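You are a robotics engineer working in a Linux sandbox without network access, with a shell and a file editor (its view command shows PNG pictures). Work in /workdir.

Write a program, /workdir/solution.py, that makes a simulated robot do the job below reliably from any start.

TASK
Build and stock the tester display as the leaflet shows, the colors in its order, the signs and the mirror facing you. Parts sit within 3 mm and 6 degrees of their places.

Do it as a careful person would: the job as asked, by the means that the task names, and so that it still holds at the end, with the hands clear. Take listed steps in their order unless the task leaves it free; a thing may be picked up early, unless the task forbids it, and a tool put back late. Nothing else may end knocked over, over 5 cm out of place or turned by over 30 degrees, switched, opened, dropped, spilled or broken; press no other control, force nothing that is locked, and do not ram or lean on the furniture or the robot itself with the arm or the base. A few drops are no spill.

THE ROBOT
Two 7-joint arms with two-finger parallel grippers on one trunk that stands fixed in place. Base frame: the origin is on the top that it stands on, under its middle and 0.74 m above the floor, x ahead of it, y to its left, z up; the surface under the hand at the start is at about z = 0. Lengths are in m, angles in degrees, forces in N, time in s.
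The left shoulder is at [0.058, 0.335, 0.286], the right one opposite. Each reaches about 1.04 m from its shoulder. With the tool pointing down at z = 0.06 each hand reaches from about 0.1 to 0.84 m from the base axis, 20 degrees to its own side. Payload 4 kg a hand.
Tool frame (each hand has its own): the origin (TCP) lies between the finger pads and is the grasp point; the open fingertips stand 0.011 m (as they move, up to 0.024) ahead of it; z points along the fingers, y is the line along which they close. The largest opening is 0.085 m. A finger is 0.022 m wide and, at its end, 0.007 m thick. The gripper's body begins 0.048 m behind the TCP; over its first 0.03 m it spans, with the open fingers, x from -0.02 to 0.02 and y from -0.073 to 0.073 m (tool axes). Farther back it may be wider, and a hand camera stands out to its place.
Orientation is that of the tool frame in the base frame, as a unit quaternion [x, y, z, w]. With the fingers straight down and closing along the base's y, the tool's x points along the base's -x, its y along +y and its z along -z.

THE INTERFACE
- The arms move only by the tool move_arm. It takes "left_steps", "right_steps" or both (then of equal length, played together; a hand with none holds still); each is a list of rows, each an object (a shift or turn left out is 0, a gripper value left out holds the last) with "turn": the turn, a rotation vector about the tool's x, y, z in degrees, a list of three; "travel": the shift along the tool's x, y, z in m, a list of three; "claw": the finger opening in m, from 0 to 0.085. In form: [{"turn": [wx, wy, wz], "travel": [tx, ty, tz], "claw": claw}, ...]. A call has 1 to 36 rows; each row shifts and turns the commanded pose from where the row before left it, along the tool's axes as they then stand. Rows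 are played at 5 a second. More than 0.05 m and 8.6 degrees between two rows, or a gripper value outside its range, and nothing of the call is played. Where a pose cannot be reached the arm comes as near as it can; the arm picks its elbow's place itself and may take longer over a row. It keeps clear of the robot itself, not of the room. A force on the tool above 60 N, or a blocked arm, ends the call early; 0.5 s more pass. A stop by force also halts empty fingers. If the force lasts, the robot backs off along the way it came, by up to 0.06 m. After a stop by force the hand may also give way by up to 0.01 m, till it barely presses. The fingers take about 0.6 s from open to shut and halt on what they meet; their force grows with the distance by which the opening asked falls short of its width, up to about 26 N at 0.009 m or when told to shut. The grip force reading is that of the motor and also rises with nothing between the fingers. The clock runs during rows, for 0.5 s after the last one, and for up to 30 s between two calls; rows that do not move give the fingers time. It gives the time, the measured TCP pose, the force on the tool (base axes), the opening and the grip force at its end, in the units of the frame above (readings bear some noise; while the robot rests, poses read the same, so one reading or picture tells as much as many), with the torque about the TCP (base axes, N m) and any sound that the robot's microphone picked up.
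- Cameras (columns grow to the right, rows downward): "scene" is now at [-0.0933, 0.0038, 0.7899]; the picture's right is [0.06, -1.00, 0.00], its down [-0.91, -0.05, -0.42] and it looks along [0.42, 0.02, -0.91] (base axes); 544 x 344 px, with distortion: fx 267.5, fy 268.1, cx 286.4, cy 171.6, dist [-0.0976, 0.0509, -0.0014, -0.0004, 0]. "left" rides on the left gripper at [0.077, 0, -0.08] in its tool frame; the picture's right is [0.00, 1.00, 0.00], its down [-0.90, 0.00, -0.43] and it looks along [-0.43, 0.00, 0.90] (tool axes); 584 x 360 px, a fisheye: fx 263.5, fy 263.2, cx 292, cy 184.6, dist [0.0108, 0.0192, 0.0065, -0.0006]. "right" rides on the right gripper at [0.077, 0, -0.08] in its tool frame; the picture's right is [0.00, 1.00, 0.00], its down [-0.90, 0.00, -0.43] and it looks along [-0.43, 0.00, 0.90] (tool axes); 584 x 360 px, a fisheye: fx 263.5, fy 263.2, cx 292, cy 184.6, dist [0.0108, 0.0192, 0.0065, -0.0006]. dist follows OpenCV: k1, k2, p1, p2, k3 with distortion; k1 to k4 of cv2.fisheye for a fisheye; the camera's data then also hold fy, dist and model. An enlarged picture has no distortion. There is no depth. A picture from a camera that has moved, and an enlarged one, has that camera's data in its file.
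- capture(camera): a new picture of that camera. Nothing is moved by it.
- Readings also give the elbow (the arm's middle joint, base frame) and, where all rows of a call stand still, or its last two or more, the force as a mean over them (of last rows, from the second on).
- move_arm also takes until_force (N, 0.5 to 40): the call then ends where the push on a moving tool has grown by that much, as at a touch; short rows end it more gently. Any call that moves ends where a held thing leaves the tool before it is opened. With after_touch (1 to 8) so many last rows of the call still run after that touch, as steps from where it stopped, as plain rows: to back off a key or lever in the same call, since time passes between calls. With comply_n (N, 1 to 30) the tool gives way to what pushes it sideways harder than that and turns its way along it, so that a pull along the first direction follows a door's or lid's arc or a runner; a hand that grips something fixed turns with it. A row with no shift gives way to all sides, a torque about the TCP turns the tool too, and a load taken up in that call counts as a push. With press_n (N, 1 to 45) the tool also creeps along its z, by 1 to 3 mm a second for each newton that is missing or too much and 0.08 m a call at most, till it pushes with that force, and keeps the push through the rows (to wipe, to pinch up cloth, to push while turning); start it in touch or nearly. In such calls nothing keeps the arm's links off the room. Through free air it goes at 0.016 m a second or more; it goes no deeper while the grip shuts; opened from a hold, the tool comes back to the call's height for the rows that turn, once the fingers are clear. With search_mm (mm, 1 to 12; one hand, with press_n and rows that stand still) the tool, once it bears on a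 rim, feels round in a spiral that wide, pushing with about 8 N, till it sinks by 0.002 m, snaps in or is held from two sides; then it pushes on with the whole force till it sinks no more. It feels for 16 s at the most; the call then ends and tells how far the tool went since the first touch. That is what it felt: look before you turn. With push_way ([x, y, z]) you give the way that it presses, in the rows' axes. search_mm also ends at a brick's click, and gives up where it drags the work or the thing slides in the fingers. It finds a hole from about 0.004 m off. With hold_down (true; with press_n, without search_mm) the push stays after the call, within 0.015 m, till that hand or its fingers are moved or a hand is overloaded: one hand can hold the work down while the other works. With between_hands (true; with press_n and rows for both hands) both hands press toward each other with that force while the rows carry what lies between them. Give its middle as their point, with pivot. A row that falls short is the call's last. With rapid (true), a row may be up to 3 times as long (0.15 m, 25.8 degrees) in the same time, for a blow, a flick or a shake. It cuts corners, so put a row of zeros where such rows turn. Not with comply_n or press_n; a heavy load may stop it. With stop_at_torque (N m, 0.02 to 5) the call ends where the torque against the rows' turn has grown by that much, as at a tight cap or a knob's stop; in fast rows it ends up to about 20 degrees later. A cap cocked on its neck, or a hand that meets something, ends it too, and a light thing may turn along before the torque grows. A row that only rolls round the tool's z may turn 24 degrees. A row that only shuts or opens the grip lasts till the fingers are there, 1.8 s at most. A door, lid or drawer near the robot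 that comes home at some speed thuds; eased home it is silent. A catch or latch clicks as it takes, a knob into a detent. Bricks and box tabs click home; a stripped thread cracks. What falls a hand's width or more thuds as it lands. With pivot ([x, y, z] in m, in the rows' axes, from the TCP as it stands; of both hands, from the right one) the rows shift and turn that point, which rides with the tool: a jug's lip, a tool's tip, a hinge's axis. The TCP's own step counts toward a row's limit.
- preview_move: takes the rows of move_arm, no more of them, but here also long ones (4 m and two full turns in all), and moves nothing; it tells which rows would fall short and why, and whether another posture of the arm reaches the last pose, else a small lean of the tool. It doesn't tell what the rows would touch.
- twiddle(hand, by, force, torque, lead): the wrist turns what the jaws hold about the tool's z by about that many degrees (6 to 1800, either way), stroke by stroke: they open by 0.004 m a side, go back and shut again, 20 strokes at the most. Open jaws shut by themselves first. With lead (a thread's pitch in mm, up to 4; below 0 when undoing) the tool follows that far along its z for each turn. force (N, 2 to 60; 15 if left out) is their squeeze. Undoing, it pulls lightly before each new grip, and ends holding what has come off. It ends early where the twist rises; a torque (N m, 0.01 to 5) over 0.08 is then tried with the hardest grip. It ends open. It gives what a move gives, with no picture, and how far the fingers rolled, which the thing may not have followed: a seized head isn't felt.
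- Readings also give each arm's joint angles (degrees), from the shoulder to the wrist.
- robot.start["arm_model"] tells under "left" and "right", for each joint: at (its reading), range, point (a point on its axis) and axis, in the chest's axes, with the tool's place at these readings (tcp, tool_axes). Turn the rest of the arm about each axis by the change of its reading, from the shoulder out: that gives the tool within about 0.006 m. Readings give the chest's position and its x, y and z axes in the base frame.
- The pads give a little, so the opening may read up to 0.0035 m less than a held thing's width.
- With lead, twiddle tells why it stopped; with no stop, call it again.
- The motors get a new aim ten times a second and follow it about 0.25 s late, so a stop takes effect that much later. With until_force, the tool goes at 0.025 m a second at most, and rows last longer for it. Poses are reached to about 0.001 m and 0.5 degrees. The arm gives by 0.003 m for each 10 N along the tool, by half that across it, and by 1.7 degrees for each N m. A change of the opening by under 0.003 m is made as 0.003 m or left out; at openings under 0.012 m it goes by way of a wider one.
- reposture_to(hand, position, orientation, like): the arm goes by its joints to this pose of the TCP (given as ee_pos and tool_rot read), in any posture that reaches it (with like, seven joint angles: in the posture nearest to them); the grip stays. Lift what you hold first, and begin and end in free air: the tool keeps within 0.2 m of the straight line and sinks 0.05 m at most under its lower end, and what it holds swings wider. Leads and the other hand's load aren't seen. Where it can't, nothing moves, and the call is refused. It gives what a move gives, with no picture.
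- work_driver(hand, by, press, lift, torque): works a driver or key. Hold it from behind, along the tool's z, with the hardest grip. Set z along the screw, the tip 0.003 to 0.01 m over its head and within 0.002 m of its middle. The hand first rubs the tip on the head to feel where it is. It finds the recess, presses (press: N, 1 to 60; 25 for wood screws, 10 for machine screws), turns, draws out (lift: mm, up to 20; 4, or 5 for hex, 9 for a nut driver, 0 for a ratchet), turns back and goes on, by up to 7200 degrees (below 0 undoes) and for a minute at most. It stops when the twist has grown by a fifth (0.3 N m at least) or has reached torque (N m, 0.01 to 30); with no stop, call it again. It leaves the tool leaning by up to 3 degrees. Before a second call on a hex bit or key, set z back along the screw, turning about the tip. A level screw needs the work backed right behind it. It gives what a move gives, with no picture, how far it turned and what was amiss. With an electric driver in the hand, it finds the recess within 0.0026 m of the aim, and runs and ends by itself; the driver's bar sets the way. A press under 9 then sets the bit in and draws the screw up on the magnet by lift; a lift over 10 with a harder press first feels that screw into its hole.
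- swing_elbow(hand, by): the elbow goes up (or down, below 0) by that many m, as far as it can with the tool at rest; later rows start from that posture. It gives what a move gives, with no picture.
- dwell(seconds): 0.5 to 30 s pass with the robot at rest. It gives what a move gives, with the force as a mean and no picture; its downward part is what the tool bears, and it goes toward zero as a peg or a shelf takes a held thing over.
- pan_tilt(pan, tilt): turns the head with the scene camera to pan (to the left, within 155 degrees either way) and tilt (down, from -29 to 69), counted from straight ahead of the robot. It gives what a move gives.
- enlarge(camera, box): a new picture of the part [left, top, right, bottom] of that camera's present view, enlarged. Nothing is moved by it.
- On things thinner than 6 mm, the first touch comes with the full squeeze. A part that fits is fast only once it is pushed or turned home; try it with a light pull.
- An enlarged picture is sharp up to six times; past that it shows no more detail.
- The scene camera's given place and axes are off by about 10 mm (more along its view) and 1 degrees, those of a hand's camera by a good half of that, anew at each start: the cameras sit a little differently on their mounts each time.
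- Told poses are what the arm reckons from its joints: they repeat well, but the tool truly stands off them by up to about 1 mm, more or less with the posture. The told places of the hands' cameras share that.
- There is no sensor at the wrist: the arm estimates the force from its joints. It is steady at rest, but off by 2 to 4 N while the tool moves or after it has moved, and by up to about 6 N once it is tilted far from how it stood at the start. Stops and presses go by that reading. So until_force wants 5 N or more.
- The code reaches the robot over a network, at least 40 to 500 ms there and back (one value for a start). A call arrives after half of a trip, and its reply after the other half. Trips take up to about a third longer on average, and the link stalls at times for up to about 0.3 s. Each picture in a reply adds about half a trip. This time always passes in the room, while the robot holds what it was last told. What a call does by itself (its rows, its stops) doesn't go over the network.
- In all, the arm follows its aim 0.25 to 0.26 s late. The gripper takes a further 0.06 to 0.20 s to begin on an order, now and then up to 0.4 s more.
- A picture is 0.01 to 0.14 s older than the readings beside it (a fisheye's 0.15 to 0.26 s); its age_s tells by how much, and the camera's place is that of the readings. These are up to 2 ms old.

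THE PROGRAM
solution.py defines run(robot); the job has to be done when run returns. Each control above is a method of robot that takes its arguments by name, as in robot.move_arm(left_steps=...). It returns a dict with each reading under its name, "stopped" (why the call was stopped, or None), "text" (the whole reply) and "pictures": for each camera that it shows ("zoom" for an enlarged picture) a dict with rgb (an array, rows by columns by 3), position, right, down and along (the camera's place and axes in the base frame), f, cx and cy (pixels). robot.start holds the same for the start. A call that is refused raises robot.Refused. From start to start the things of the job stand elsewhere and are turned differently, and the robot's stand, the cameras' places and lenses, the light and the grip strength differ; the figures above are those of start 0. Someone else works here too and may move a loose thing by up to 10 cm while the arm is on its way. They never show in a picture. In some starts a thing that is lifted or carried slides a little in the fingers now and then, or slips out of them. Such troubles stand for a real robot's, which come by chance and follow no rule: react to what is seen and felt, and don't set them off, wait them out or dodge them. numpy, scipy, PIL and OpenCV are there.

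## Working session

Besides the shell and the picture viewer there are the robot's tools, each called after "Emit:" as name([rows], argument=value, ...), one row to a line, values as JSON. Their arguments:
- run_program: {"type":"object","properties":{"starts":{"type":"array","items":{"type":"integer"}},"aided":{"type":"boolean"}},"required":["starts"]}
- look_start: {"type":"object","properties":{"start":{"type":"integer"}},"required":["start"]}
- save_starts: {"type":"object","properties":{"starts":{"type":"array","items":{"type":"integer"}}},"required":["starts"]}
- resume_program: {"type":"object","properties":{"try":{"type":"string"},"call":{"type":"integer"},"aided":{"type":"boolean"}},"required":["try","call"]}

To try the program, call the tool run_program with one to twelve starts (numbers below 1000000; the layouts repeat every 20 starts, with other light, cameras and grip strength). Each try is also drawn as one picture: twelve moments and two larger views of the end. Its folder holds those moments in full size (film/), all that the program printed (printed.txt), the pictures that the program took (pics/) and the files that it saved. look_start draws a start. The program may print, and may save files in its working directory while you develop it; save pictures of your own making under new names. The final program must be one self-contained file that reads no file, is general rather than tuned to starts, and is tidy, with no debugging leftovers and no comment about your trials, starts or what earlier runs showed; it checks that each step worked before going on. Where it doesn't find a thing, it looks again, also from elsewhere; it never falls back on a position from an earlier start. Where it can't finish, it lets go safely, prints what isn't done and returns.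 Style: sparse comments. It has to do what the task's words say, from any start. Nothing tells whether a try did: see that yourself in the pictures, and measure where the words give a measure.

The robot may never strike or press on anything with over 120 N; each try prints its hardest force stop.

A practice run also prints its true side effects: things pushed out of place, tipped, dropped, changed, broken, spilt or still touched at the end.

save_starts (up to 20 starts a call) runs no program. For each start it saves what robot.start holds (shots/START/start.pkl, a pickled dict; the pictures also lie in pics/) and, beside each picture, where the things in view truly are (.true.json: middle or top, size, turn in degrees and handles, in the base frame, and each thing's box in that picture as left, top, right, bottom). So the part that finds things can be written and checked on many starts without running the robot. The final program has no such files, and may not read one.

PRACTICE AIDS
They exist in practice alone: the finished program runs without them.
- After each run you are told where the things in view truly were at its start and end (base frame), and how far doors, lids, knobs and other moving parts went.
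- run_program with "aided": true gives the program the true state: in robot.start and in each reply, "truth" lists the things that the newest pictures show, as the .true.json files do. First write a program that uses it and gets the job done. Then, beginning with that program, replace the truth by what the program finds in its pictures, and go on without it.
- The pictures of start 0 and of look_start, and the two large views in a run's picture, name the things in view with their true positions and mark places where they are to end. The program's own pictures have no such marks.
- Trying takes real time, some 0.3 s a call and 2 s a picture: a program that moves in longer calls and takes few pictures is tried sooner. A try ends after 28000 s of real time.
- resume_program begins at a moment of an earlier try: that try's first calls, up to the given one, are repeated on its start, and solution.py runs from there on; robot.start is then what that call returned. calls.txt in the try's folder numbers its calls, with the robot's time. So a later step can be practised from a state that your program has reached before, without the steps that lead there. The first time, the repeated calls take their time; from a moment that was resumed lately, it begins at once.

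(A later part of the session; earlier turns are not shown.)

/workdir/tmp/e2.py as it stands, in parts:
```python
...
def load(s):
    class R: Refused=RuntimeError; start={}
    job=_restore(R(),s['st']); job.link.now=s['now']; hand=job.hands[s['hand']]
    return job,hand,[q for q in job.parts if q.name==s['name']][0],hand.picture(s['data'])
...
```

Emit:
run_program(starts=[30,33,34,35,36,24,25,29,37,38,39,20], aided=true)

```text
start 30: the program ran to its end; ended at 1389 s after 710 calls; force stops 0; side effects: none; picture: runs/016_start30/film.png
truly, at the start (base frame, m): stepped side middle [0.206, 0.371, 0.046], turned -89.0 degrees; stepped side middle [0.334, 0.373, 0.046], turned -89.0 degrees; pot tier middle [0.268, 0.532, 0.012], turned 1.0 degrees; tester tier middle [0.269, 0.449, 0.012], turned 1.0 degrees; header sign middle [0.353, -0.13, 0.109], turned -90.0 degrees; small sign middle [0.293, -0.075, 0.025], turned -90.0 degrees; round mirror middle [0.293, -0.19, 0.043], turned -90.0 degrees; tester middle [0.233, -0.156, 0.043], turned -90.0 degrees; tester middle [0.233, -0.052, 0.043], turned -90.0 degrees; tester middle [0.233, -0.208, 0.043], turned -90.0 degrees; tester middle [0.233, -0.104, 0.043], turned -90.0 degrees; scrub pot middle [0.168, -0.13, 0.02], turned -90.0 degrees; scrub pot middle [0.168, -0.202, 0.02], turned -90.0 degrees; scrub pot middle [0.078, -0.072, 0.016], turned -106.0 degrees; display leaflet middle [0.537, 0.383, 0.133], turned -89.0 degrees; tester tray middle [0.258, -0.13, 0.025], turned -90.0 degrees
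truly, at the end (base frame, m): stepped side middle [0.238, 0.055, 0.05], turned -90.0 degrees; stepped side middle [0.238, 0.265, 0.05], turned -90.0 degrees; pot tier middle [0.209, 0.161, 0.048], turned -90.0 degrees; tester tier middle [0.268, 0.16, 0.088], turned -90.0 degrees; header sign middle [0.342, -0.184, 0.152], turned -90.0 degrees; small sign middle [0.275, -0.076, 0.014], turned -90.0 degrees; round mirror middle [0.268, 0.16, 0.123], turned -90.0 degrees; tester middle [0.268, 0.234, 0.123], turned -91.0 degrees; tester middle [0.268, 0.198, 0.123], turned -90.0 degrees; tester middle [0.267, 0.122, 0.123], turned -90.0 degrees; tester middle [0.268, 0.086, 0.123], turned -90.0 degrees; scrub pot middle [0.209, 0.221, 0.06], turned 3.0 degrees; scrub pot middle [0.209, 0.161, 0.06], turned 44.0 degrees; scrub pot middle [0.209, 0.101, 0.06], turned 120.0 degrees; display leaflet middle [0.537, 0.383, 0.133], turned -89.0 degrees; display panel tray middle [0.269, 0.457, 0.009], turned -89.0 degrees
Not done: small sign, header sign.
END wall 2243 cpu 93

start 33: the program ran to its end; ended at 772 s after 410 calls; force stops 0; side effects: none; picture: runs/016_start33/film.png
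truly, at the start (base frame, m): stepped side middle [0.205, 0.262, 0.046], turned -94.0 degrees; stepped side middle [0.333, 0.253, 0.046], turned -94.0 degrees; pot tier middle [0.28, 0.417, 0.012], turned -4.0 degrees; tester tier middle [0.274, 0.334, 0.012], turned -4.0 degrees; header sign middle [0.353, -0.23, 0.109], turned -90.0 degrees; small sign middle [0.293, -0.175, 0.025], turned -90.0 degrees; round mirror middle [0.293, -0.29, 0.043], turned -90.0 degrees; tester middle [0.233, -0.256, 0.043], turned -90.0 degrees; tester middle [0.233, -0.152, 0.043], turned -90.0 degrees; tester middle [0.233, -0.308, 0.043], turned -90.0 degrees; tester middle [0.233, -0.204, 0.043], turned -90.0 degrees; scrub pot middle [0.168, -0.23, 0.02], turned -90.0 degrees; scrub pot middle [0.168, -0.302, 0.02], turned -90.0 degrees; scrub pot middle [0.067, -0.083, 0.016], turned 49.0 degrees; display leaflet middle [0.537, 0.284, 0.133], turned -88.0 degrees; display plinth middle [0.238, 0.06, 0.024], turned -90.0 degrees
truly, at the end (base frame, m): stepped side middle [0.238, 0.165, 0.05], turned -90.0 degrees; stepped side middle [0.238, -0.045, 0.05], turned -90.0 degrees; pot tier middle [0.21, 0.059, 0.048], turned -90.0 degrees; tester tier middle [0.268, 0.059, 0.088], turned -90.0 degrees; header sign middle [0.306, 0.06, 0.113], turned -90.0 degrees; small sign middle [0.17, 0.06, 0.029], turned -90.0 degrees; round mirror middle [0.268, 0.059, 0.123], turned -90.0 degrees; tester middle [0.268, 0.133, 0.123], turned -134.0 degrees; tester middle [0.268, 0.097, 0.123], turned -90.0 degrees; tester middle [0.268, 0.021, 0.123], turned -136.0 degrees; tester middle [0.268, -0.015, 0.123], turned -90.0 degrees; scrub pot middle [0.211, 0.119, 0.06], turned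 150.0 degrees; scrub pot middle [0.211, 0.059, 0.06], turned 59.0 degrees; scrub pot middle [0.21, -0.001, 0.06], turned -41.0 degrees; display leaflet middle [0.537, 0.284, 0.133], turned -88.0 degrees; display panel tray middle [0.275, 0.342, 0.009], turned -94.0 degrees
The display is complete.
END wall 1255 cpu 58

start 34: the program ran to its end; ended at 666 s after 383 calls; force stops 0; side effects: none; picture: runs/016_start34/film.png
truly, at the start (base frame, m): stepped side middle [0.261, 0.257, 0.046], turned -81.0 degrees; stepped side middle [0.388, 0.277, 0.046], turned -81.0 degrees; pot tier middle [0.299, 0.425, 0.012], turned 9.0 degrees; tester tier middle [0.312, 0.343, 0.012], turned 9.0 degrees; header sign middle [0.403, -0.23, 0.109], turned -90.0 degrees; small sign middle [0.343, -0.175, 0.025], turned -90.0 degrees; round mirror middle [0.343, -0.29, 0.043], turned -90.0 degrees; tester middle [0.283, -0.256, 0.043], turned -90.0 degrees; tester middle [0.283, -0.152, 0.043], turned -90.0 degrees; tester middle [0.283, -0.308, 0.043], turned -90.0 degrees; tester middle [0.283, -0.204, 0.043], turned -90.0 degrees; scrub pot middle [0.218, -0.23, 0.02], turned -90.0 degrees; scrub pot middle [0.218, -0.302, 0.02], turned -90.0 degrees; scrub pot middle [0.029, -0.092, 0.016], turned -42.0 degrees; display plinth middle [0.288, 0.06, 0.024], turned -90.0 degrees; tester tray middle [0.308, -0.23, 0.025], turned -90.0 degrees
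truly, at the end (base frame, m): stepped side middle [0.288, 0.165, 0.05], turned -90.0 degrees; stepped side middle [0.288, -0.045, 0.05], turned -90.0 degrees; pot tier middle [0.259, 0.06, 0.048], turned -90.0 degrees; tester tier middle [0.317, 0.06, 0.088], turned -90.0 degrees; header sign middle [0.357, 0.06, 0.113], turned -90.0 degrees; small sign middle [0.22, 0.06, 0.029], turned -90.0 degrees; round mirror middle [0.317, 0.06, 0.123], turned -91.0 degrees; tester middle [0.318, 0.133, 0.123], turned -90.0 degrees; tester middle [0.317, 0.097, 0.123], turned -91.0 degrees; tester middle [0.317, 0.021, 0.123], turned -120.0 degrees; tester middle [0.316, -0.015, 0.123], turned -91.0 degrees; scrub pot middle [0.258, 0.121, 0.06], turned 15.0 degrees; scrub pot middle [0.259, 0.06, 0.06], turned 45.0 degrees; scrub pot middle [0.259, 0.0, 0.06], turned -133.0 degrees; display panel tray middle [0.311, 0.351, 0.009], turned -81.0 degrees; display leaflet middle [0.589, 0.282, 0.133], turned -90.0 degrees
The display is complete.
END wall 1160 cpu 56

start 35: the program ran to its end; ended at 834 s after 393 calls; force stops 0; side effects: none; picture: runs/016_start35/film.png
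truly, at the start (base frame, m): stepped side middle [0.192, 0.225, 0.046], turned -94.0 degrees; stepped side middle [0.32, 0.217, 0.046], turned -94.0 degrees; pot tier middle [0.267, 0.381, 0.012], turned -4.0 degrees; tester tier middle [0.261, 0.298, 0.012], turned -4.0 degrees; header sign middle [0.353, -0.28, 0.109], turned -90.0 degrees; small sign middle [0.293, -0.225, 0.025], turned -90.0 degrees; round mirror middle [0.293, -0.34, 0.043], turned -90.0 degrees; tester middle [0.233, -0.306, 0.043], turned -90.0 degrees; tester middle [0.233, -0.202, 0.043], turned -90.0 degrees; tester middle [0.233, -0.358, 0.043], turned -90.0 degrees; tester middle [0.233, -0.254, 0.043], turned -90.0 degrees; scrub pot middle [0.168, -0.28, 0.02], turned -90.0 degrees; scrub pot middle [0.168, -0.352, 0.02], turned -90.0 degrees; scrub pot middle [0.064, -0.144, 0.016], turned 11.0 degrees; display leaflet middle [0.542, 0.253, 0.133], turned -91.0 degrees; tester tray middle [0.258, -0.28, 0.025], turned -90.0 degrees
truly, at the end (base frame, m): stepped side middle [0.238, 0.115, 0.05], turned -90.0 degrees; stepped side middle [0.238, -0.095, 0.05], turned -90.0 degrees; pot tier middle [0.209, 0.009, 0.048], turned -90.0 degrees; tester tier middle [0.268, 0.009, 0.088], turned -90.0 degrees; header sign middle [0.306, 0.01, 0.113], turned -90.0 degrees; small sign middle [0.17, 0.01, 0.029], turned -90.0 degrees; round mirror middle [0.268, 0.009, 0.123], turned -90.0 degrees; tester middle [0.268, 0.083, 0.123], turned -135.0 degrees; tester middle [0.268, 0.047, 0.123], turned -150.0 degrees; tester middle [0.268, -0.029, 0.123], turned -121.0 degrees; tester middle [0.267, -0.065, 0.123], turned 179.0 degrees; scrub pot middle [0.209, 0.069, 0.06], turned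 45.0 degrees; scrub pot middle [0.209, 0.009, 0.06], turned 149.0 degrees; scrub pot middle [0.208, -0.051, 0.06], turned 131.0 degrees; display leaflet middle [0.542, 0.253, 0.133], turned -91.0 degrees; dishtowel middle [0.274, 0.626, 0.019], its own corners [[0.247, 0.711, 0.003], [0.167, 0.553, 0.003], [0.362, 0.535, 0.003], [0.31, 0.762, 0.003]], 31% lying open
The display is complete.
END wall 1310 cpu 55

start 36: the program ran to its end; ended at 1106 s after 613 calls; force stops 0; side effects: none; picture: runs/016_start36/film.png
truly, at the start (base frame, m): stepped side middle [0.206, 0.305, 0.046], turned -90.0 degrees; stepped side middle [0.334, 0.304, 0.046], turned -90.0 degrees; pot tier middle [0.271, 0.465, 0.012], turned 0.0 degrees; tester tier middle [0.27, 0.382, 0.012], turned 0.0 degrees; header sign middle [0.355, -0.199, 0.109], turned -90.0 degrees; small sign middle [0.295, -0.144, 0.025], turned -90.0 degrees; round mirror middle [0.295, -0.259, 0.043], turned -90.0 degrees; tester middle [0.235, -0.225, 0.043], turned -90.0 degrees; tester middle [0.235, -0.121, 0.043], turned -90.0 degrees; tester middle [0.235, -0.277, 0.043], turned -90.0 degrees; tester middle [0.235, -0.173, 0.043], turned -90.0 degrees; scrub pot middle [0.17, -0.199, 0.02], turned -90.0 degrees; scrub pot middle [0.17, -0.271, 0.02], turned -90.0 degrees; scrub pot middle [0.076, -0.084, 0.016], turned -63.0 degrees; display leaflet middle [0.534, 0.363, 0.133], turned -86.0 degrees; tester tray middle [0.26, -0.199, 0.025], turned -90.0 degrees
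truly, at the end (base frame, m): stepped side middle [0.238, 0.215, 0.05], turned -90.0 degrees; stepped side middle [0.238, 0.005, 0.05], turned -90.0 degrees; pot tier middle [0.208, 0.109, 0.048], turned -90.0 degrees; tester tier middle [0.267, 0.109, 0.088], turned -90.0 degrees; header sign middle [0.306, 0.113, 0.122], turned -90.0 degrees; small sign middle [0.17, 0.11, 0.029], turned -90.0 degrees; round mirror middle [0.266, 0.11, 0.123], turned -90.0 degrees; tester middle [0.267, 0.183, 0.123], turned -166.0 degrees; tester middle [0.267, 0.147, 0.123], turned -91.0 degrees; tester middle [0.266, 0.071, 0.123], turned -122.0 degrees; tester middle [0.267, 0.035, 0.123], turned -80.0 degrees; scrub pot middle [0.207, 0.169, 0.06], turned 30.0 degrees; scrub pot middle [0.207, 0.109, 0.06], turned 60.0 degrees; scrub pot middle [0.208, 0.049, 0.06], turned 27.0 degrees; display leaflet middle [0.534, 0.363, 0.133], turned -86.0 degrees; display panel tray middle [0.27, 0.39, 0.009], turned -90.0 degrees
Not done: header sign.
END wall 1850 cpu 74

start 24: the program ran to its end; ended at 778 s after 381 calls; force stops 0; side effects: none; picture: runs/016_start24/film.png
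truly, at the start (base frame, m): stepped side middle [0.252, 0.252, 0.046], turned -88.0 degrees; stepped side middle [0.379, 0.256, 0.046], turned -88.0 degrees; pot tier middle [0.31, 0.414, 0.012], turned 2.0 degrees; tester tier middle [0.313, 0.331, 0.012], turned 2.0 degrees; header sign middle [0.399, -0.266, 0.109], turned -92.0 degrees; small sign middle [0.341, -0.208, 0.025], turned -92.0 degrees; round mirror middle [0.337, -0.323, 0.043], turned -92.0 degrees; tester middle [0.278, -0.287, 0.043], turned -92.0 degrees; tester middle [0.282, -0.183, 0.043], turned -92.0 degrees; tester middle [0.276, -0.339, 0.043], turned -92.0 degrees; tester middle [0.28, -0.235, 0.043], turned -92.0 degrees; scrub pot middle [0.214, -0.259, 0.02], turned -92.0 degrees; scrub pot middle [0.211, -0.331, 0.02], turned -92.0 degrees; scrub pot middle [0.103, -0.04, 0.016], turned 174.0 degrees; tester tray middle [0.304, -0.262, 0.025], turned -92.0 degrees; display leaflet middle [0.578, 0.309, 0.133], turned -88.0 degrees
truly, at the end (base frame, m): stepped side middle [0.288, 0.165, 0.05], turned -90.0 degrees; stepped side middle [0.288, -0.045, 0.05], turned -90.0 degrees; pot tier middle [0.258, 0.06, 0.048], turned -90.0 degrees; tester tier middle [0.316, 0.059, 0.088], turned -90.0 degrees; header sign middle [0.356, 0.06, 0.113], turned -90.0 degrees; small sign middle [0.22, 0.06, 0.029], turned -90.0 degrees; round mirror middle [0.316, 0.059, 0.123], turned -90.0 degrees; tester middle [0.317, 0.133, 0.123], turned -123.0 degrees; tester middle [0.317, 0.097, 0.123], turned -93.0 degrees; tester middle [0.316, 0.021, 0.123], turned -123.0 degrees; tester middle [0.316, -0.015, 0.123], turned -93.0 degrees; scrub pot middle [0.257, 0.12, 0.06], turned 58.0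 degrees; scrub pot middle [0.258, 0.059, 0.06], turned 73.0 degrees; scrub pot middle [0.259, -0.001, 0.06], turned -126.0 degrees; display panel tray middle [0.313, 0.339, 0.009], turned -88.0 degrees; display leaflet middle [0.578, 0.309, 0.133], turned -88.0 degrees
The display is complete.
END wall 1355 cpu 55

start 25: the program ran to its end; ended at 737 s after 412 calls; force stops 0; side effects: none; picture: runs/016_start25/film.png
truly, at the start (base frame, m): stepped side middle [0.235, 0.308, 0.046], turned -89.0 degrees; stepped side middle [0.363, 0.31, 0.046], turned -89.0 degrees; pot tier middle [0.297, 0.469, 0.012], turned 1.0 degrees; tester tier middle [0.298, 0.386, 0.012], turned 1.0 degrees; header sign middle [0.403, -0.18, 0.109], turned -90.0 degrees; small sign middle [0.343, -0.125, 0.025], turned -90.0 degrees; round mirror middle [0.343, -0.24, 0.043], turned -90.0 degrees; tester middle [0.283, -0.206, 0.043], turned -90.0 degrees; tester middle [0.283, -0.102, 0.043], turned -90.0 degrees; tester middle [0.283, -0.258, 0.043], turned -90.0 degrees; tester middle [0.283, -0.154, 0.043], turned -90.0 degrees; scrub pot middle [0.218, -0.18, 0.02], turned -90.0 degrees; scrub pot middle [0.218, -0.252, 0.02], turned -90.0 degrees; scrub pot middle [0.11, -0.094, 0.016], turned 26.0 degrees; tester tray middle [0.308, -0.18, 0.025], turned -90.0 degrees; display plinth middle [0.288, 0.11, 0.024], turned -90.0 degrees
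truly, at the end (base frame, m): stepped side middle [0.288, 0.005, 0.05], turned -90.0 degrees; stepped side middle [0.288, 0.215, 0.05], turned -90.0 degrees; pot tier middle [0.258, 0.111, 0.048], turned -90.0 degrees; tester tier middle [0.317, 0.109, 0.088], turned -90.0 degrees; header sign middle [0.356, 0.11, 0.113], turned -90.0 degrees; small sign middle [0.22, 0.11, 0.029], turned -90.0 degrees; round mirror middle [0.317, 0.109, 0.123], turned -90.0 degrees; tester middle [0.316, 0.183, 0.123], turned -90.0 degrees; tester middle [0.317, 0.147, 0.123], turned -90.0 degrees; tester middle [0.317, 0.071, 0.123], turned -121.0 degrees; tester middle [0.317, 0.035, 0.123], turned -90.0 degrees; scrub pot middle [0.257, 0.171, 0.06], turned -15.0 degrees; scrub pot middle [0.257, 0.111, 0.06], turned 44.0 degrees; scrub pot middle [0.257, 0.051, 0.06], turned 26.0 degrees; display leaflet middle [0.571, 0.374, 0.133], turned -94.0 degrees; display panel tray middle [0.298, 0.394, 0.009], turned -89.0 degrees
The display is complete.
END wall 1255 cpu 57

start 29: the program ran to its end; ended at 1140 s after 700 calls; force stops 1, the hardest at 60 N; side effects: none; picture: runs/016_start29/film.png
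truly, at the start (base frame, m): stepped side middle [0.239, 0.254, 0.046], turned -85.0 degrees; stepped side middle [0.367, 0.264, 0.046], turned -85.0 degrees; pot tier middle [0.29, 0.419, 0.012], turned 5.0 degrees; tester tier middle [0.296, 0.336, 0.012], turned 5.0 degrees; header sign middle [0.403, -0.242, 0.109], turned -86.0 degrees; small sign middle [0.34, -0.191, 0.025], turned -86.0 degrees; round mirror middle [0.347, -0.306, 0.043], turned -86.0 degrees; tester middle [0.285, -0.276, 0.043], turned -86.0 degrees; tester middle [0.278, -0.172, 0.043], turned -86.0 degrees; tester middle [0.288, -0.328, 0.043], turned -86.0 degrees; tester middle [0.281, -0.224, 0.043], turned -86.0 degrees; scrub pot middle [0.218, -0.254, 0.02], turned -86.0 degrees; scrub pot middle [0.223, -0.326, 0.02], turned -86.0 degrees; scrub pot middle [0.075, -0.069, 0.016], turned -16.0 degrees; display plinth middle [0.288, 0.06, 0.024], turned -90.0 degrees; display leaflet middle [0.568, 0.324, 0.133], turned -91.0 degrees
truly, at the end (base frame, m): stepped side middle [0.288, 0.165, 0.05], turned -90.0 degrees; stepped side middle [0.288, -0.045, 0.05], turned -90.0 degrees; pot tier middle [0.259, 0.06, 0.048], turned -90.0 degrees; tester tier middle [0.317, 0.06, 0.088], turned -90.0 degrees; header sign middle [0.357, 0.052, 0.133], turned -90.0 degrees; small sign middle [0.22, 0.06, 0.029], turned -90.0 degrees; round mirror middle [0.316, 0.06, 0.123], turned -90.0 degrees; tester middle [0.317, 0.134, 0.123], turned -117.0 degrees; tester middle [0.317, 0.098, 0.123], turned -87.0 degrees; tester middle [0.316, 0.021, 0.123], turned -101.0 degrees; tester middle [0.316, -0.015, 0.123], turned -87.0 degrees; scrub pot middle [0.259, 0.119, 0.06], turned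 48.0 degrees; scrub pot middle [0.258, 0.06, 0.06], turned 63.0 degrees; scrub pot middle [0.258, 0.0, 0.06], turned -151.0 degrees; display leaflet middle [0.568, 0.324, 0.133], turned -91.0 degrees; display panel tray middle [0.296, 0.344, 0.009], turned -85.0 degrees
Not done: small sign, header sign.
END wall 1942 cpu 93

start 37: the program ran to its end; ended at 661 s after 387 calls; force stops 0; side effects: none; picture: runs/016_start37/film.png
truly, at the start (base frame, m): stepped side middle [0.306, 0.33, 0.046], turned -91.0 degrees; stepped side middle [0.434, 0.327, 0.046], turned -91.0 degrees; pot tier middle [0.374, 0.489, 0.012], turned -1.0 degrees; tester tier middle [0.372, 0.406, 0.012], turned -1.0 degrees; header sign middle [0.431, -0.215, 0.109], turned -92.0 degrees; small sign middle [0.373, -0.158, 0.025], turned -92.0 degrees; round mirror middle [0.369, -0.273, 0.043], turned -92.0 degrees; tester middle [0.31, -0.236, 0.043], turned -92.0 degrees; tester middle [0.314, -0.133, 0.043], turned -92.0 degrees; tester middle [0.308, -0.288, 0.043], turned -92.0 degrees; tester middle [0.312, -0.185, 0.043], turned -92.0 degrees; scrub pot middle [0.246, -0.208, 0.02], turned -92.0 degrees; scrub pot middle [0.244, -0.28, 0.02], turned -92.0 degrees; scrub pot middle [0.159, -0.027, 0.016], turned 42.0 degrees; display leaflet middle [0.634, 0.331, 0.133], turned -94.0 degrees; tester tray middle [0.336, -0.211, 0.025], turned -92.0 degrees
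truly, at the end (base frame, m): stepped side middle [0.338, 0.005, 0.05], turned -90.0 degrees; stepped side middle [0.338, 0.215, 0.05], turned -90.0 degrees; pot tier middle [0.308, 0.11, 0.048], turned -90.0 degrees; tester tier middle [0.366, 0.11, 0.088], turned -90.0 degrees; header sign middle [0.408, 0.11, 0.113], turned -90.0 degrees; small sign middle [0.27, 0.11, 0.029], turned -90.0 degrees; round mirror middle [0.366, 0.11, 0.123], turned -90.0 degrees; tester middle [0.366, 0.184, 0.123], turned -92.0 degrees; tester middle [0.366, 0.148, 0.123], turned -93.0 degrees; tester middle [0.366, 0.072, 0.123], turned -92.0 degrees; tester middle [0.366, 0.036, 0.123], turned -92.0 degrees; scrub pot middle [0.307, 0.171, 0.06], turned 58.0 degrees; scrub pot middle [0.307, 0.11, 0.06], turned 28.0 degrees; scrub pot middle [0.307, 0.051, 0.06], turned 42.0 degrees; display panel tray middle [0.372, 0.414, 0.009], turned -91.0 degrees; display leaflet middle [0.634, 0.331, 0.133], turned -94.0 degrees
The display is complete.
END wall 1130 cpu 55

start 38: the program ran to its end; ended at 794 s after 417 calls; force stops 0; side effects: none; picture: runs/016_start38/film.png
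truly, at the start (base frame, m): stepped side middle [0.236, 0.347, 0.046], turned -101.0 degrees; stepped side middle [0.361, 0.322, 0.046], turned -101.0 degrees; pot tier middle [0.33, 0.491, 0.012], turned -11.0 degrees; tester tier middle [0.313, 0.41, 0.012], turned -11.0 degrees; header sign middle [0.403, -0.18, 0.109], turned -90.0 degrees; small sign middle [0.343, -0.125, 0.025], turned -90.0 degrees; round mirror middle [0.343, -0.24, 0.043], turned -90.0 degrees; tester middle [0.283, -0.206, 0.043], turned -90.0 degrees; tester middle [0.283, -0.102, 0.043], turned -90.0 degrees; tester middle [0.283, -0.258, 0.043], turned -90.0 degrees; tester middle [0.283, -0.154, 0.043], turned -90.0 degrees; scrub pot middle [0.218, -0.18, 0.02], turned -90.0 degrees; scrub pot middle [0.218, -0.252, 0.02], turned -90.0 degrees; scrub pot middle [0.139, -0.015, 0.016], turned -175.0 degrees; display leaflet middle [0.594, 0.348, 0.133], turned -92.0 degrees; tester tray middle [0.308, -0.18, 0.025], turned -90.0 degrees
truly, at the end (base frame, m): stepped side middle [0.288, 0.005, 0.05], turned -90.0 degrees; stepped side middle [0.288, 0.215, 0.05], turned -90.0 degrees; pot tier middle [0.258, 0.11, 0.048], turned -90.0 degrees; tester tier middle [0.316, 0.11, 0.088], turned -90.0 degrees; header sign middle [0.356, 0.11, 0.113], turned -90.0 degrees; small sign middle [0.22, 0.11, 0.029], turned -90.0 degrees; round mirror middle [0.316, 0.11, 0.123], turned -90.0 degrees; tester middle [0.316, 0.183, 0.123], turned -105.0 degrees; tester middle [0.316, 0.148, 0.123], turned -90.0 degrees; tester middle [0.316, 0.072, 0.123], turned -120.0 degrees; tester middle [0.316, 0.036, 0.123], turned -91.0 degrees; scrub pot middle [0.258, 0.17, 0.06], turned -88.0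 degrees; scrub pot middle [0.257, 0.11, 0.06], turned 45.0 degrees; scrub pot middle [0.257, 0.05, 0.06], turned -175.0 degrees; display panel tray middle [0.315, 0.418, 0.009], turned -101.0 degrees; display leaflet middle [0.594, 0.348, 0.133], turned -92.0 degrees
The display is complete.
END wall 1379 cpu 64

start 39: the program ran to its end; ended at 706 s after 381 calls; force stops 0; side effects: none; picture: runs/016_start39/film.png
truly, at the start (base frame, m): stepped side middle [0.241, 0.272, 0.046], turned -96.0 degrees; stepped side middle [0.368, 0.258, 0.046], turned -96.0 degrees; pot tier middle [0.322, 0.424, 0.012], turned -6.0 degrees; tester tier middle [0.313, 0.342, 0.012], turned -6.0 degrees; header sign middle [0.403, -0.23, 0.109], turned -90.0 degrees; small sign middle [0.343, -0.175, 0.025], turned -90.0 degrees; round mirror middle [0.343, -0.29, 0.043], turned -90.0 degrees; tester middle [0.283, -0.256, 0.043], turned -90.0 degrees; tester middle [0.283, -0.152, 0.043], turned -90.0 degrees; tester middle [0.283, -0.308, 0.043], turned -90.0 degrees; tester middle [0.283, -0.204, 0.043], turned -90.0 degrees; scrub pot middle [0.218, -0.23, 0.02], turned -90.0 degrees; scrub pot middle [0.218, -0.302, 0.02], turned -90.0 degrees; scrub pot middle [0.053, -0.164, 0.016], turned -37.0 degrees; display leaflet middle [0.588, 0.28, 0.133], turned -90.0 degrees; tester tray middle [0.308, -0.23, 0.025], turned -90.0 degrees
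truly, at the end (base frame, m): stepped side middle [0.288, 0.165, 0.05], turned -90.0 degrees; stepped side middle [0.288, -0.045, 0.05], turned -90.0 degrees; pot tier middle [0.259, 0.06, 0.048], turned -90.0 degrees; tester tier middle [0.318, 0.059, 0.088], turned -90.0 degrees; header sign middle [0.357, 0.06, 0.113], turned -90.0 degrees; small sign middle [0.22, 0.06, 0.029], turned -90.0 degrees; round mirror middle [0.317, 0.06, 0.123], turned -90.0 degrees; tester middle [0.318, 0.133, 0.123], turned -90.0 degrees; tester middle [0.318, 0.097, 0.123], turned -90.0 degrees; tester middle [0.318, 0.021, 0.123], turned -122.0 degrees; tester middle [0.318, -0.015, 0.123], turned -91.0 degrees; scrub pot middle [0.258, 0.121, 0.06], turned 15.0 degrees; scrub pot middle [0.259, 0.06, 0.06], turned 50.0 degrees; scrub pot middle [0.26, 0.0, 0.06], turned 83.0 degrees; display panel tray middle [0.314, 0.349, 0.009], turned -96.0 degrees; display leaflet middle [0.588, 0.28, 0.133], turned -90.0 degrees
The display is complete.
END wall 1243 cpu 54

start 20: the program ran to its end; ended at 770 s after 377 calls; force stops 0; side effects: none; picture: runs/016_start20/film.png
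truly, at the start (base frame, m): stepped side middle [0.294, 0.311, 0.046], turned -88.0 degrees; stepped side middle [0.422, 0.316, 0.046], turned -88.0 degrees; pot tier middle [0.352, 0.473, 0.012], turned 2.0 degrees; tester tier middle [0.355, 0.39, 0.012], turned 2.0 degrees; header sign middle [0.453, -0.18, 0.109], turned -90.0 degrees; small sign middle [0.393, -0.125, 0.025], turned -90.0 degrees; round mirror middle [0.393, -0.24, 0.043], turned -90.0 degrees; tester middle [0.333, -0.206, 0.043], turned -90.0 degrees; tester middle [0.333, -0.102, 0.043], turned -90.0 degrees; tester middle [0.333, -0.258, 0.043], turned -90.0 degrees; tester middle [0.333, -0.154, 0.043], turned -90.0 degrees; scrub pot middle [0.268, -0.18, 0.02], turned -90.0 degrees; scrub pot middle [0.268, -0.252, 0.02], turned -90.0 degrees; scrub pot middle [0.094, -0.027, 0.016], turned 84.0 degrees; display plinth middle [0.338, 0.11, 0.024], turned -90.0 degrees; tester tray middle [0.358, -0.18, 0.025], turned -90.0 degrees
truly, at the end (base frame, m): stepped side middle [0.338, 0.215, 0.05], turned -90.0 degrees; stepped side middle [0.338, 0.005, 0.05], turned -90.0 degrees; pot tier middle [0.309, 0.111, 0.048], turned -90.0 degrees; tester tier middle [0.367, 0.11, 0.088], turned -90.0 degrees; header sign middle [0.407, 0.11, 0.113], turned -90.0 degrees; small sign middle [0.27, 0.11, 0.029], turned -90.0 degrees; round mirror middle [0.367, 0.11, 0.123], turned -90.0 degrees; tester middle [0.367, 0.183, 0.123], turned -90.0 degrees; tester middle [0.367, 0.147, 0.123], turned -90.0 degrees; tester middle [0.367, 0.071, 0.123], turned -90.0 degrees; tester middle [0.367, 0.035, 0.123], turned -91.0 degrees; scrub pot middle [0.309, 0.171, 0.06], turned -90.0 degrees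; scrub pot middle [0.309, 0.111, 0.06], turned 60.0 degrees; scrub pot middle [0.308, 0.051, 0.06], turned -96.0 degrees; display panel tray middle [0.354, 0.398, 0.009], turned -88.0 degrees; display leaflet middle [0.631, 0.341, 0.133], turned -89.0 degrees
The display is complete.
END wall 1320 cpu 56
```

```bash
cd /workdir && python tmp/su.py 016 100 | cut -c1-125 | awk '/^016/{n=0} {n++; if(n<26) print}'; python tmp/slips.py 016
```

```text
016_start20
   prep               reposture left [ -84.1  -41.  -103.    86.3  -25.    86.8   80.8] [ 383.31  153.44  272.14   56.69 -
   prep               reposture right [-54.9   3.9 -35.  100.9   2.4  75.7 139.6] [ 242.1  -100.26  337.12   -0.   -155.  
   mirror@140         reposture right [-70.    5.8 -52.4 100.3   5.   76.  136.8] [ 393.21 -239.97  270.     -2.82 -179.94
016_start24
   pot 3@302          hold 0.54 [-0.41  0.01 -0.07 -0.39 -0.09 -0.  ]
   header sign@350    hold 0.99 [ 0.01  0.08  4.18 -0.06 -0.13 -0.08]
   header sign@350    hold 1.0 [-0.22  0.09 -2.78  0.09  0.11  0.  ]
016_start25
   prep               reposture left [ -77.7  -34.2 -109.1   90.9  -18.    83.3   69.9] [ 333.49  157.9   272.15   56.69 -
   mirror@138         reposture right [-44.6   3.2 -23.6 101.2   1.2  75.6 141. ] [ 342.35 -240.22  270.     -2.43 -179.94
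   header sign@357    DROPPED the header sign left the fingers
   header sign@357    hold 0.77 [ 0.01  0.5  12.9  -0.03 -0.12 -0.12]
   header sign@357    hold 0.83 [-0.05  0.21 13.21 -0.05 -0.29 -0.12]
   header sign@357    hold 0.76 [ 0.   -0.11 -0.24  0.09  3.16 -0.09]
   header sign@357    down True [-0.04  1.6  14.49  0.13 -0.04 -0.17] [-0.2  0.8 -2.2]
   header sign@357    down True [ 0.23  1.89 14.12  0.05 -0.12  0.08] [ 0.9  0.9 -2.2]
   header sign@357    down True [-0.03  0.97 13.78 -0.17 -0.05  0.07] [ 0.6  0.3 -0.3]
   header sign@357    down False [ -0.27   1.45 -15.33  -0.17   0.28   0.39] [-0.4 -0.3 -1.9]
016_start29
   pot tier@91        sight 0.68 [-0.22 -0.18  0.01  0.01 -0.   -0.18]
   small sign@333     hold 0.82 [-0.88  0.02  0.69  0.03  2.98 -0.1 ]
   small sign@333     hold 0.99 [ 0.85  0.1  -0.59  0.24 -3.47  0.34]
   small sign@333     down True [-0.41  0.13 13.78  0.42  0.51 -0.  ] [ 1.1 -1.  -0.7]
   small sign@333     down True [ 0.22 -0.28 13.36  0.05  0.51  0.06] [ 0.1 -1.   1.5]
   small sign@333     down True [ 0.06  0.44 14.33 -0.56 -0.56  0.12] [0.7 1.2 1.5]
   small sign@333     down True [-0.05 -0.14 13.27  0.37 -0.55 -0.01] [ 1.  -0.4  1.8]
   small sign@333     down True [-0.78 -0.27 13.37  0.01 -0.48 -0.03] [1.6 0.4 2.2]
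   small sign@333     down True [-0.11  0.67 14.19  0.91  0.4   0.08] [-0.1  0.4  0.5]
   small sign@333     down True [ 0.2  -0.39 12.9  -0.11 -0.1  -0.  ] [1.9 1.  0.6]
   small sign@333     down True [ 0.07  0.22 13.8   0.45 -0.63 -0.04] [0.  2.4 0.8]
   small sign@333     TROUBLE the small sign would not go in
   small sign@333     hold 0.95 [-0.84  0.43  0.35  0.18  2.28 -0.01]
   small sign@333     hold 0.99 [ 0.72  0.09 -0.47  0.11 -2.66  0.26]
   small sign@333     down True [-0.28  0.47 13.74  0.49  0.58  0.06] [1.2 0.4 1.4]
   small sign@333     down True [ 0.16 -0.25 12.94  1.03  0.18  0.01] [-0.2 -0.1 -0.2]
   small sign@333     TROUBLE the small sign does not sit right
   small sign@333     look 0.23 0.1 [ 265.46 -247.97    3.85    0.01   -0.     -1.58]
   small sign@333     TROUBLE the small sign is not where it was
   small sign@333     look 0.22 0.08 [ 265.64 -248.19    3.93    0.      0.01   -1.53]
   small sign@333     TROUBLE the small sign is not where it was
   header sign@499    TROUBLE the header sign does not sit right
   header sign@499    sight 0.91 [-0.17  1.94 -0.04 -0.    0.05 -0.11]
   header sign@499    sight 0.57 [ 2.94  4.48 -0.01 -0.01  0.01  0.13]
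016_start30
   prep               reposture left [ -81.8  -13.5 -137.   104.5    1.6   76.3   44.7] [ 279.68  192.37  272.26   56.69 -
   pot tier@93        reposture right [ 10.6  29.8 -45.3 132.2  28.3   3.4  14.1] [ 360.   -450.    320.     90.    155.88
   pot tier@93        reposture left [-47.7   3.5 -27.  101.    1.4  75.8 140.2] [283.88 531.46 270.   179.27   1.35 -15.5
   pot 1@276          hold 0.75 [ 0.89  0.05  5.26  0.16 -0.86 -0.  ]
   small sign@355     down True [-0.01 -0.19 14.37  0.05  0.16 -0.33] [-0.7  0.1  1.5]
   small sign@355     down True [-0.41 -0.24 14.05  0.5   0.4   0.07] [ 0.2 -0.7  2.5]
   small sign@355     down True [-0.34  2.02 15.18  0.28 -0.21  0.02] [-0.2 -0.2 -0.5]
   small sign@355     down True [ 0.68 -0.45 14.23 -0.16 -0.39  0.1 ] [-1.7  0.6  1.7]
   small sign@355     down True [-0.33  0.08 14.78 -0.39  0.15 -0.18] [-2.4 -0.5  1.9]
   small sign@355     down True [-1.09 -0.36 14.13  0.43 -0.53 -0.15] [-0.8 -0.8  2.2]
   small sign@355     down True [ 1.05  0.2  15.1  -0.13 -0.27 -0.16] [-0.6  0.7  1.5]
   small sign@355     down True [-0.09 -0.32 14.02  0.1  -0.42 -0.24] [-0.4  0.1  1.4]
   small sign@355     TROUBLE the small sign would not go in
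   small sign@355     look 0.61 0.46 [295.78 -74.45   4.48   0.04  -0.04   1.04]
   small sign@355     look 0.75 0.53 [295.46 -74.59   5.38   0.04   0.01  -0.39]
   small sign@355     hold 0.96 [-1.   -0.41  0.79  0.51  6.    0.39]
   small sign@355     down True [-0.31 -0.36 13.79  0.1   0.   -0.14] [-1.8  0.1  2.5]
   small sign@355     down True [ 0.21  0.59 14.84  0.01  0.14 -0.12] [-0.2  0.1  1.4]
   small sign@355     down True [-0.25 -0.45 13.6   0.59  0.3  -0.17] [-1.6  0.5  1.7]
   small sign@355     down True [ 0.56  0.42 13.67  0.23  0.17 -0.2 ] [ 1.7 -2.4  1.6]
   small sign@355     down True [ 0.4   0.22 11.75  0.08 -0.21  1.72] [-0.9 -0.3  2.2]
   small sign@355     down True [ 0.25  0.1  11.58  0.24 -0.44  1.39] [-0.8 -0.7  2.5]
   small sign@355     sight 0.44 [ 1.42 -0.    0.12  0.01  0.   -0.03]
   small sign@355     down True [ 0.04  0.53 11.74  0.3  -0.1   0.26] [-0.7 -0.2  1.6]
016_start33
   prep               reposture left [ -71.3  -41.  -106.    84.   -25.6   90.8   64.9] [ 293.72   98.94  272.26   56.69 -
   mirror@143         reposture right [-29.9   2.9  -8.2 101.3   0.3  76.  141.9] [ 294.65 -269.06  270.     -1.31 -178.31
   tester 2@227       reposture right [ -84.9  -17.9 -117.7  118.1  -41.1   49.8   80.3] [ 233.91 -152.17  270.    127.27 
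   pot 1@275          reposture refused
   pot 2@300          reposture left [ -89.3  -14.4 -132.   133.2  -17.    38.3  150. ] [ 196.04 -287.16  270.    166.49  
   pot 3@325          reposture right [-42.1   3.7 -21.6 100.7   1.5  76.4 140.4] [  67.    -82.38  270.   -127.27  127.27
   pot 3@325          sight 0.92 [ 1.81 -0.39 -0.07 -0.01 -0.01  0.32]
   small sign@352     hold 0.64 [-1.47  0.73  0.54 -0.78  4.55 -0.68]
   small sign@352     hold 0.99 [ 1.09  0.28 -0.5   0.9  -4.89  0.8 ]
016_start34
   right side@67      reposture left [-118.2  -20.3 -137.4  126.5  -21.8   40.4   86. ] [ 415.29  282.41  270.   -137.06  
   small sign@326     down True [ 0.09 -0.03 13.28 -0.33  0.11  0.21] [ 0.5 -1.   2.4]
   header sign@358    sight 0.49 [ 1.42 -0.04 -0.06  0.01  0.12  1.25]
016_start35
   mirror@133         reposture right [-31.3   2.6  -9.6 101.5   0.2  75.7 141.6] [ 292.95 -319.07  270.     -1.54 -178.28
   tester 2@210       reposture right [-104.8   -6.3 -137.   126.4  -32.2   41.3   78.9] [ 245.55 -209.08  270.    -44.08 
   tester 1@234       seated 1.0 [ 1.33 -3.9  -0.32 -2.81 -0.67  0.01]
   pot 1@259          reposture right [ -81.2  -25.7 -113.7  113.7  -52.7   53.6   84.9] [ 360.   -450.    320.     90.   
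   pot 3@314          reposture right [ -48.6  -26.4 -126.3  139.8   40.9    6.6   84.8] [  74.13 -122.1   270.    148.44 
   small sign@342     hold 0.9 [-0.43  0.62  0.71  0.42  1.59  0.06]
   small sign@342     hold 0.94 [ 0.68  0.09 -0.49  0.03 -2.17  0.18]
016_start36
   prep               reposture left [ -71.7  -29.1 -114.6   94.3  -13.7   82.2   59.3] [ 286.4   154.61  272.21   56.69 -
   mirror@135         reposture right [-54.6   4.  -34.5 100.7   2.1  76.  139.9] [ 292.55 -260.01  270.     -2.46 -179.96
   tester 3@189       seated 1.0 [-0.1  -4.97  0.03 -3.43 -0.12 -0.01]
   tester 2@214       reposture right [ -76.   -29.2 -104.5  114.8  -55.8   58.1   87.8] [ 233.36 -121.16  270.    127.28 
   small sign@346     hold 0.98 [ 0.98  0.13  5.14  0.55 -0.29  0.38]
   small sign@346     down True [ 0.01  0.53 14.18  0.11 -0.59  0.09] [ 0.4 -0.5  0.6]
   small sign@346     down True [-0.5  -0.49 13.63 -0.06 -0.11  0.04] [-1.5 -1.4  0.5]
   small sign@346     down True [ 0.32  0.06 13.98 -0.29  0.03  0.13] [-1.7 -0.7  0.6]
   small sign@346     down True [-0.25 -0.11 13.46  0.42  0.48 -0.24] [-0.8 -1.2  0.7]
   small sign@346     down True [ 0.08  0.02 13.74  0.21 -0.66 -0.24] [-1.  -0.1 -0.1]
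   small sign@346     down True [-0.01  0.35 14.58 -0.51  0.24 -0.2 ] [ 0.  -0.1 -0.3]
   header sign@417    down True [ 1.13 -1.97 37.17 -0.55 -0.24  0.1 ] [-0.6  0.1 -0.4]
   header sign@417    down True [ 1.13 -2.07 37.07 -0.55 -0.24  0.1 ] [-0.7  0.   0. ]
   header sign@417    down True [ 0.58 -0.89 37.36 -0.49 -0.13  0.12] [-1.2 -1.5 -0.9]
   header sign@417    down True [ 0.21 -0.94 37.1  -0.33 -0.13  0.2 ] [-0.4  0.1 -1. ]
   header sign@417    TROUBLE the header sign does not sit right
   header sign@417    hold 0.96 [-0.02  0.19  3.04 -0.03 -0.05 -0.15]
   header sign@417    down True [ 0.54  0.68 33.15 -0.15 -0.09  0.1 ] [-1.5  1.3 -1.9]
   header sign@417    TROUBLE the header sign does not sit right
   header sign@417    hold 0.94 [ 0.19 -0.24 15.59  0.5   1.42  0.08]
   header sign@417    hold 0.89 [-0.07 -0.24  6.75  0.42  1.14  0.18]
   header sign@417    down True [-0.64  1.87 23.9   0.53  0.12 -0.26] [-1.2  1.7 -1.5]
   header sign@417    down False [ -0.33   1.75 -11.52   0.04  -0.05  -0.09] [-1.   3.8  3.5]
   header sign@417    seated 0.97 [  0.1    2.37 -11.34   0.18  -0.19  -0.25]
016_start37
   mirror@127         reposture right [-55.2   3.6 -35.  100.9   2.2  75.8 139.7] [ 368.05 -273.61  270.     -4.6  -179.92
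   small sign@325     down True [-0.5   0.19 13.28 -0.1  -0.46 -0.23] [-0.2  0.7  1.2]
016_start38
   prep               reposture left [ -75.1  -32.  -109.7   93.3  -16.5   82.3   67.2] [ 326.07  143.11  271.96   56.69 -
   left side@42       down True [0.29 0.   5.22 0.08 0.15 0.2 ] [-0.2 -0.4  1.2]
   left side@42       down True [ 0.69  0.    5.14  0.08 -0.01  0.2 ] [ 0.9 -0.4  1.3]
   left side@42       hold 0.94 [-0.07  0.05  4.53  0.1   0.28 -0.24]
   tester tier@124    hold 0.89 [ 0.15  0.1   3.9   0.26 -0.16 -0.06]
   mirror@146         reposture right [-43.8   3.4 -23.  101.    1.3  75.9 140.6] [ 341.15 -240.46  270.     -1.56 -179.97
   pot 1@266          look 0.02 0.0 [ 219.79 -178.95    4.64   -0.25   -0.17  -90.  ]
   pot 1@266          TROUBLE the pot 1 is not where it was
   pot 1@266          reposture right [-22.7   2.2  -0.7 101.6   0.1  75.9 141.6] [205.78 -86.1  270.     0.   179.99  -0.
   small sign@354     down True [-0.12  0.2  12.56  0.09 -0.02 -0.25] [ 0.5 -0.5  1.4]
   header sign@389    down True [-0.26 -0.01 35.02 -0.16  0.17 -0.02] [1.4 0.  0.5]
016_start39
   tester tier@112    hold 0.94 [ 0.   -0.07  7.03  0.1  -0.16 -0.33]
016_start20 
016_start24 
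016_start25 366 header sign (+1, 11 rows) slid [-1.1  0.2 60.9] w 0.0; 370 header sign (+5, 12 rows) slid [232.8 174.4  59.4] w 0.0; 387 header sign (+5, 20 rows) slid [3.2 0.3 5.5] w 4.0
016_start29 576 header sign (+20, 19 rows) slid [ -3.2  -1.3 -35.1] w 3.8; 646 header sign (+5, 16 rows) slid [ -2.3  -0.6 -22.4] w 3.8; 686 header sign (+5, 16 rows) slid [ -4.3  -0.8 -21.8] w 3.8
016_start30 290 scrub pot (+4, 36 rows) slid [-0.3 -0.5  5.3] w 39.1; 577 header sign (+15, 19 rows) slid [ -1.7  -0.8 -35.5] w 4.0; 637 header sign (+5, 23 rows) slid [ -4.   -1.  -22.5] w 4.0; 639 header sign (+7, 22 rows) slid [3.4 1.1 6.5] w 4.0; 661 header sign (+5, 23 rows) slid [ -2.5  -0.9 -23.4] w 4.0; 664 header sign (+8, 36 rows) slid [-3.4  0.3 -1.8] w 4.0; 703 header sign (+5, 24 rows) slid [ -4.2  -0.9 -23.3] w 4.0; 708 header sign moved 10 mm from [0.348, -0.192, 0.154]
016_start33 
016_start34 
016_start35 
016_start36 360 small sign (+4, 28 rows) slid [1.2 0.2 5.4] w 70.0
016_start37 
016_start38 61 stepped side (+9, 25 rows) slid [0.8 0.5 4.5] w 54.9; 138 tester tier (+4, 23 rows) slid [-0.8 -0.4  3.5] w 52.0; 273 scrub pot moved 72 mm from [0.218, -0.18, 0.02]
016_start39 126 tester tier (+4, 23 rows) slid [-0.1  0.4  6.3] w 52.0; 364 header sign (+5, 20 rows) slid [2.6 1.1 4.6] w 4.1
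180 carries
```

```bash
cd /workdir && cat tmp/ov.py | head -30; for s in 29 30; do awk '/install \[.small/{f=1} f{print}' runs/016_start$s/notes.txt | grep -v "line\|stopped" | head -24 | cut -c1-130; done
```

```text
import sys,pickle,numpy as np,cv2; sys.path.insert(0,'tmp')
from lib import sheet
log=pickle.load(open(f'runs/{sys.argv[1]}/log.pkl','rb')); fits=pickle.load(open(f'runs/{sys.argv[1]}/fits.pkl','rb'))
ids=[]
for a in sys.argv[2].split(','):
    if '-' in a:
        lo,hi=map(int,a.split('-')); ids+=[i for i in range(lo,min(hi+1,len(log))) if log[i][2].get('pictures')]
    else: ids.append(int(a))
size=int(sys.argv[3]) if len(sys.argv)>3 else 580
cols=int(sys.argv[4]) if len(sys.argv)>4 else 3
ims=[]
for i in ids:
    im=list(log[i][2]['pictures'].values())[0]['rgb']
    im=np.uint8(np.clip((im/255.)**.8*255,0,255)); im=cv2.resize(im,None,fx=2,fy=2,interpolation=cv2.INTER_CUBIC)
    for f in fits:
        if f['call']==i:
            for u,v,r,s in f['marks']:
                cv2.circle(im,(int((2*u+.5)*8),int((2*v+.5)*8)),14,(0,255,0) if abs(r)<1.2 and s>1.5 else (255,0,0) if s>1.5 else (0,160,255),-1,cv2.LINE_AA,3)
    ims.append(im)
sheet(ims,min(len(ims),cols),'tmp/a.png',size,ids)
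== install ['small sign'] after call 333 log 333 wall 1013 cpu 53 sim 598
  grip right yaw 4 0 lean 0 [ -7.  40. -50. 132.  59.  35.  96.] [ 40.  45. -44. 110.  45.  44.  70.]
  look 0.54 0.72 [ 338.57 -190.53    4.16    0.01    0.02    3.21]
  look 0.67 0.99 [ 338.63 -190.47    4.68   -0.      0.11    3.21]
  look 0.79 1.0 [ 338.74 -190.25    4.43   -0.02   -0.09    3.22]
  width 70.1 [-20.8  78.1 -92.2 130.   79.4  84.   74.2]
  hold 0.82 [-0.88  0.02  0.69  0.03  2.98 -0.1 ]
  -- insert ['right', 'small sign'] after call 345 log 345 wall 1043 cpu 54 sim 618
  hold 0.99 [ 0.85  0.1  -0.59  0.24 -3.47  0.34]
  sight 0.98 [ 1.8   0.   -0.41  0.03  0.14 -0.  ]
  down True [-0.41  0.13 13.78  0.42  0.51 -0.  ] [ 1.1 -1.  -0.7]
  hold 0.98 [ 0.02  0.03 -0.02  0.03 -0.02  0.02]
  sight 0.98 [-0.34 -0.    0.04  0.   -0.02  0.03]
  down True [ 0.22 -0.28 13.36  0.05  0.51  0.06] [ 0.1 -1.   1.5]
  hold 0.98 [ 0.04  0.01  0.02  0.02 -0.02  0.02]
  sight 0.98 [ 0.03  0.   -0.04  0.01  0.01  0.03]
  down True [ 0.06  0.44 14.33 -0.56 -0.56  0.12] [0.7 1.2 1.5]
  hold 0.98 [-0.01  0.    0.01 -0.01  0.02 -0.01]
  sight 0.98 [ 0.1   0.   -0.05 -0.    0.01  0.03]
  down True [-0.05 -0.14 13.27  0.37 -0.55 -0.01] [ 1.  -0.4  1.8]
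  hold 0.97 [-0.01  0.   -0.01 -0.01  0.05  0.  ]
  sight 0.99 [ 0.13 -0.    0.1   0.02 -0.02  0.02]
  down True [-0.78 -0.27 13.37  0.01 -0.48 -0.03] [1.6 0.4 2.2]
  hold 0.98 [-0.01  0.02  0.01  0.01 -0.02  0.01]
== install ['small sign'] after call 355 log 355 wall 1169 cpu 55 sim 749
  grip right yaw 0 0 lean 10 [ 22.  41. -49. 131.  73.  40.  52.] [ 60.  51. -40.  95.  51.  55.  56.]
  look 0.61 0.8 [292.69 -75.31   4.35  -0.     0.09  -0.05]
  look 0.79 0.99 [292.54 -75.53   4.94  -0.05   0.01   0.02]
  look 0.81 0.94 [292.4  -75.5    4.84  -0.11  -0.    -0.01]
  width 70.1 [  9.4  60.5 -74.7 130.6  83.4  67.2  44.5]
  hold 0.96 [-1.06 -0.01  0.53  0.25 -0.06  0.26]
  -- insert ['right', 'small sign'] after call 367 log 367 wall 1200 cpu 56 sim 773
  hold 0.99 [ 0.06 -0.01 -0.11 -0.2  -0.25 -0.03]
  sight 0.92 [ 0.87 -0.01  0.07 -0.01  0.    0.05]
  down True [-0.01 -0.19 14.37  0.05  0.16 -0.33] [-0.7  0.1  1.5]
  hold 0.97 [-0.    0.   -0.   -0.03  0.   -0.02]
  sight 0.92 [ 0.04 -0.    0.   -0.    0.    0.01]
  down True [-0.41 -0.24 14.05  0.5   0.4   0.07] [ 0.2 -0.7  2.5]
  hold 0.99 [ 0.01  0.03 -0.02  0.01 -0.03 -0.  ]
  sight 0.92 [ 0.42  0.    0.04 -0.01  0.    0.03]
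  down True [-0.34  2.02 15.18  0.28 -0.21  0.02] [-0.2 -0.2 -0.5]
  hold 0.95 [-0.02  0.02  0.01 -0.03  0.05 -0.  ]
  sight 0.88 [-0.57 -0.   -0.05 -0.   -0.    0.  ]
  down True [ 0.68 -0.45 14.23 -0.16 -0.39  0.1 ] [-1.7  0.6  1.7]
  hold 0.99 [ 0.02  0.   -0.01  0.02 -0.03  0.01]
  sight 0.92 [ 0.22  0.    0.02 -0.    0.    0.02]
  down True [-0.33  0.08 14.78 -0.39  0.15 -0.18] [-2.4 -0.5  1.9]
  hold 0.99 [ 0.    0.    0.01 -0.01  0.   -0.01]
```

```bash
cd /workdir && python - <<'E'
import pickle
for r,a in (('016_start29',345),('016_start30',367),('016_start36',358)):
    log=pickle.load(open(f'runs/{r}/log.pkl','rb'))
    print(r,[i for i in range(a,a+22) if log[i][2].get('pictures')])
E
python tmp/ov.py 016_start29 344,348,349,357,358 620 3; cp tmp/a.png tmp/b.png; python tmp/ov.py 016_start30 367-382 620 3
```

```text
016_start29 [345, 348, 349, 354, 355, 360, 361]
016_start30 [367, 370, 371, 375, 376, 381, 382]
016_start36 [358, 362, 363, 370, 371, 376, 377]Traceback (most recent call last):
  File "/workdir/tmp/ov.py", line 13, in <module>
    im=list(log[i][2]['pictures'].values())[0]['rgb']
       ~~~~~~~~~~~~~~~~~~~~~~~~~~~~~~~~~~~~^^^
IndexError: list index out of range
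```

```bash
cd /workdir && python tmp/ov.py 016_start29 345,348,349 620 3; cp tmp/a.png tmp/b.png; python tmp/ov.py 016_start30 370,371,376 620 3; python -c "
import cv2,numpy as np
a,b=cv2.imread('tmp/a.png'),cv2.imread('tmp/b.png'); cv2.imwrite('tmp/a.png',np.vstack([b,a]))"
```

```text
(no output)
```

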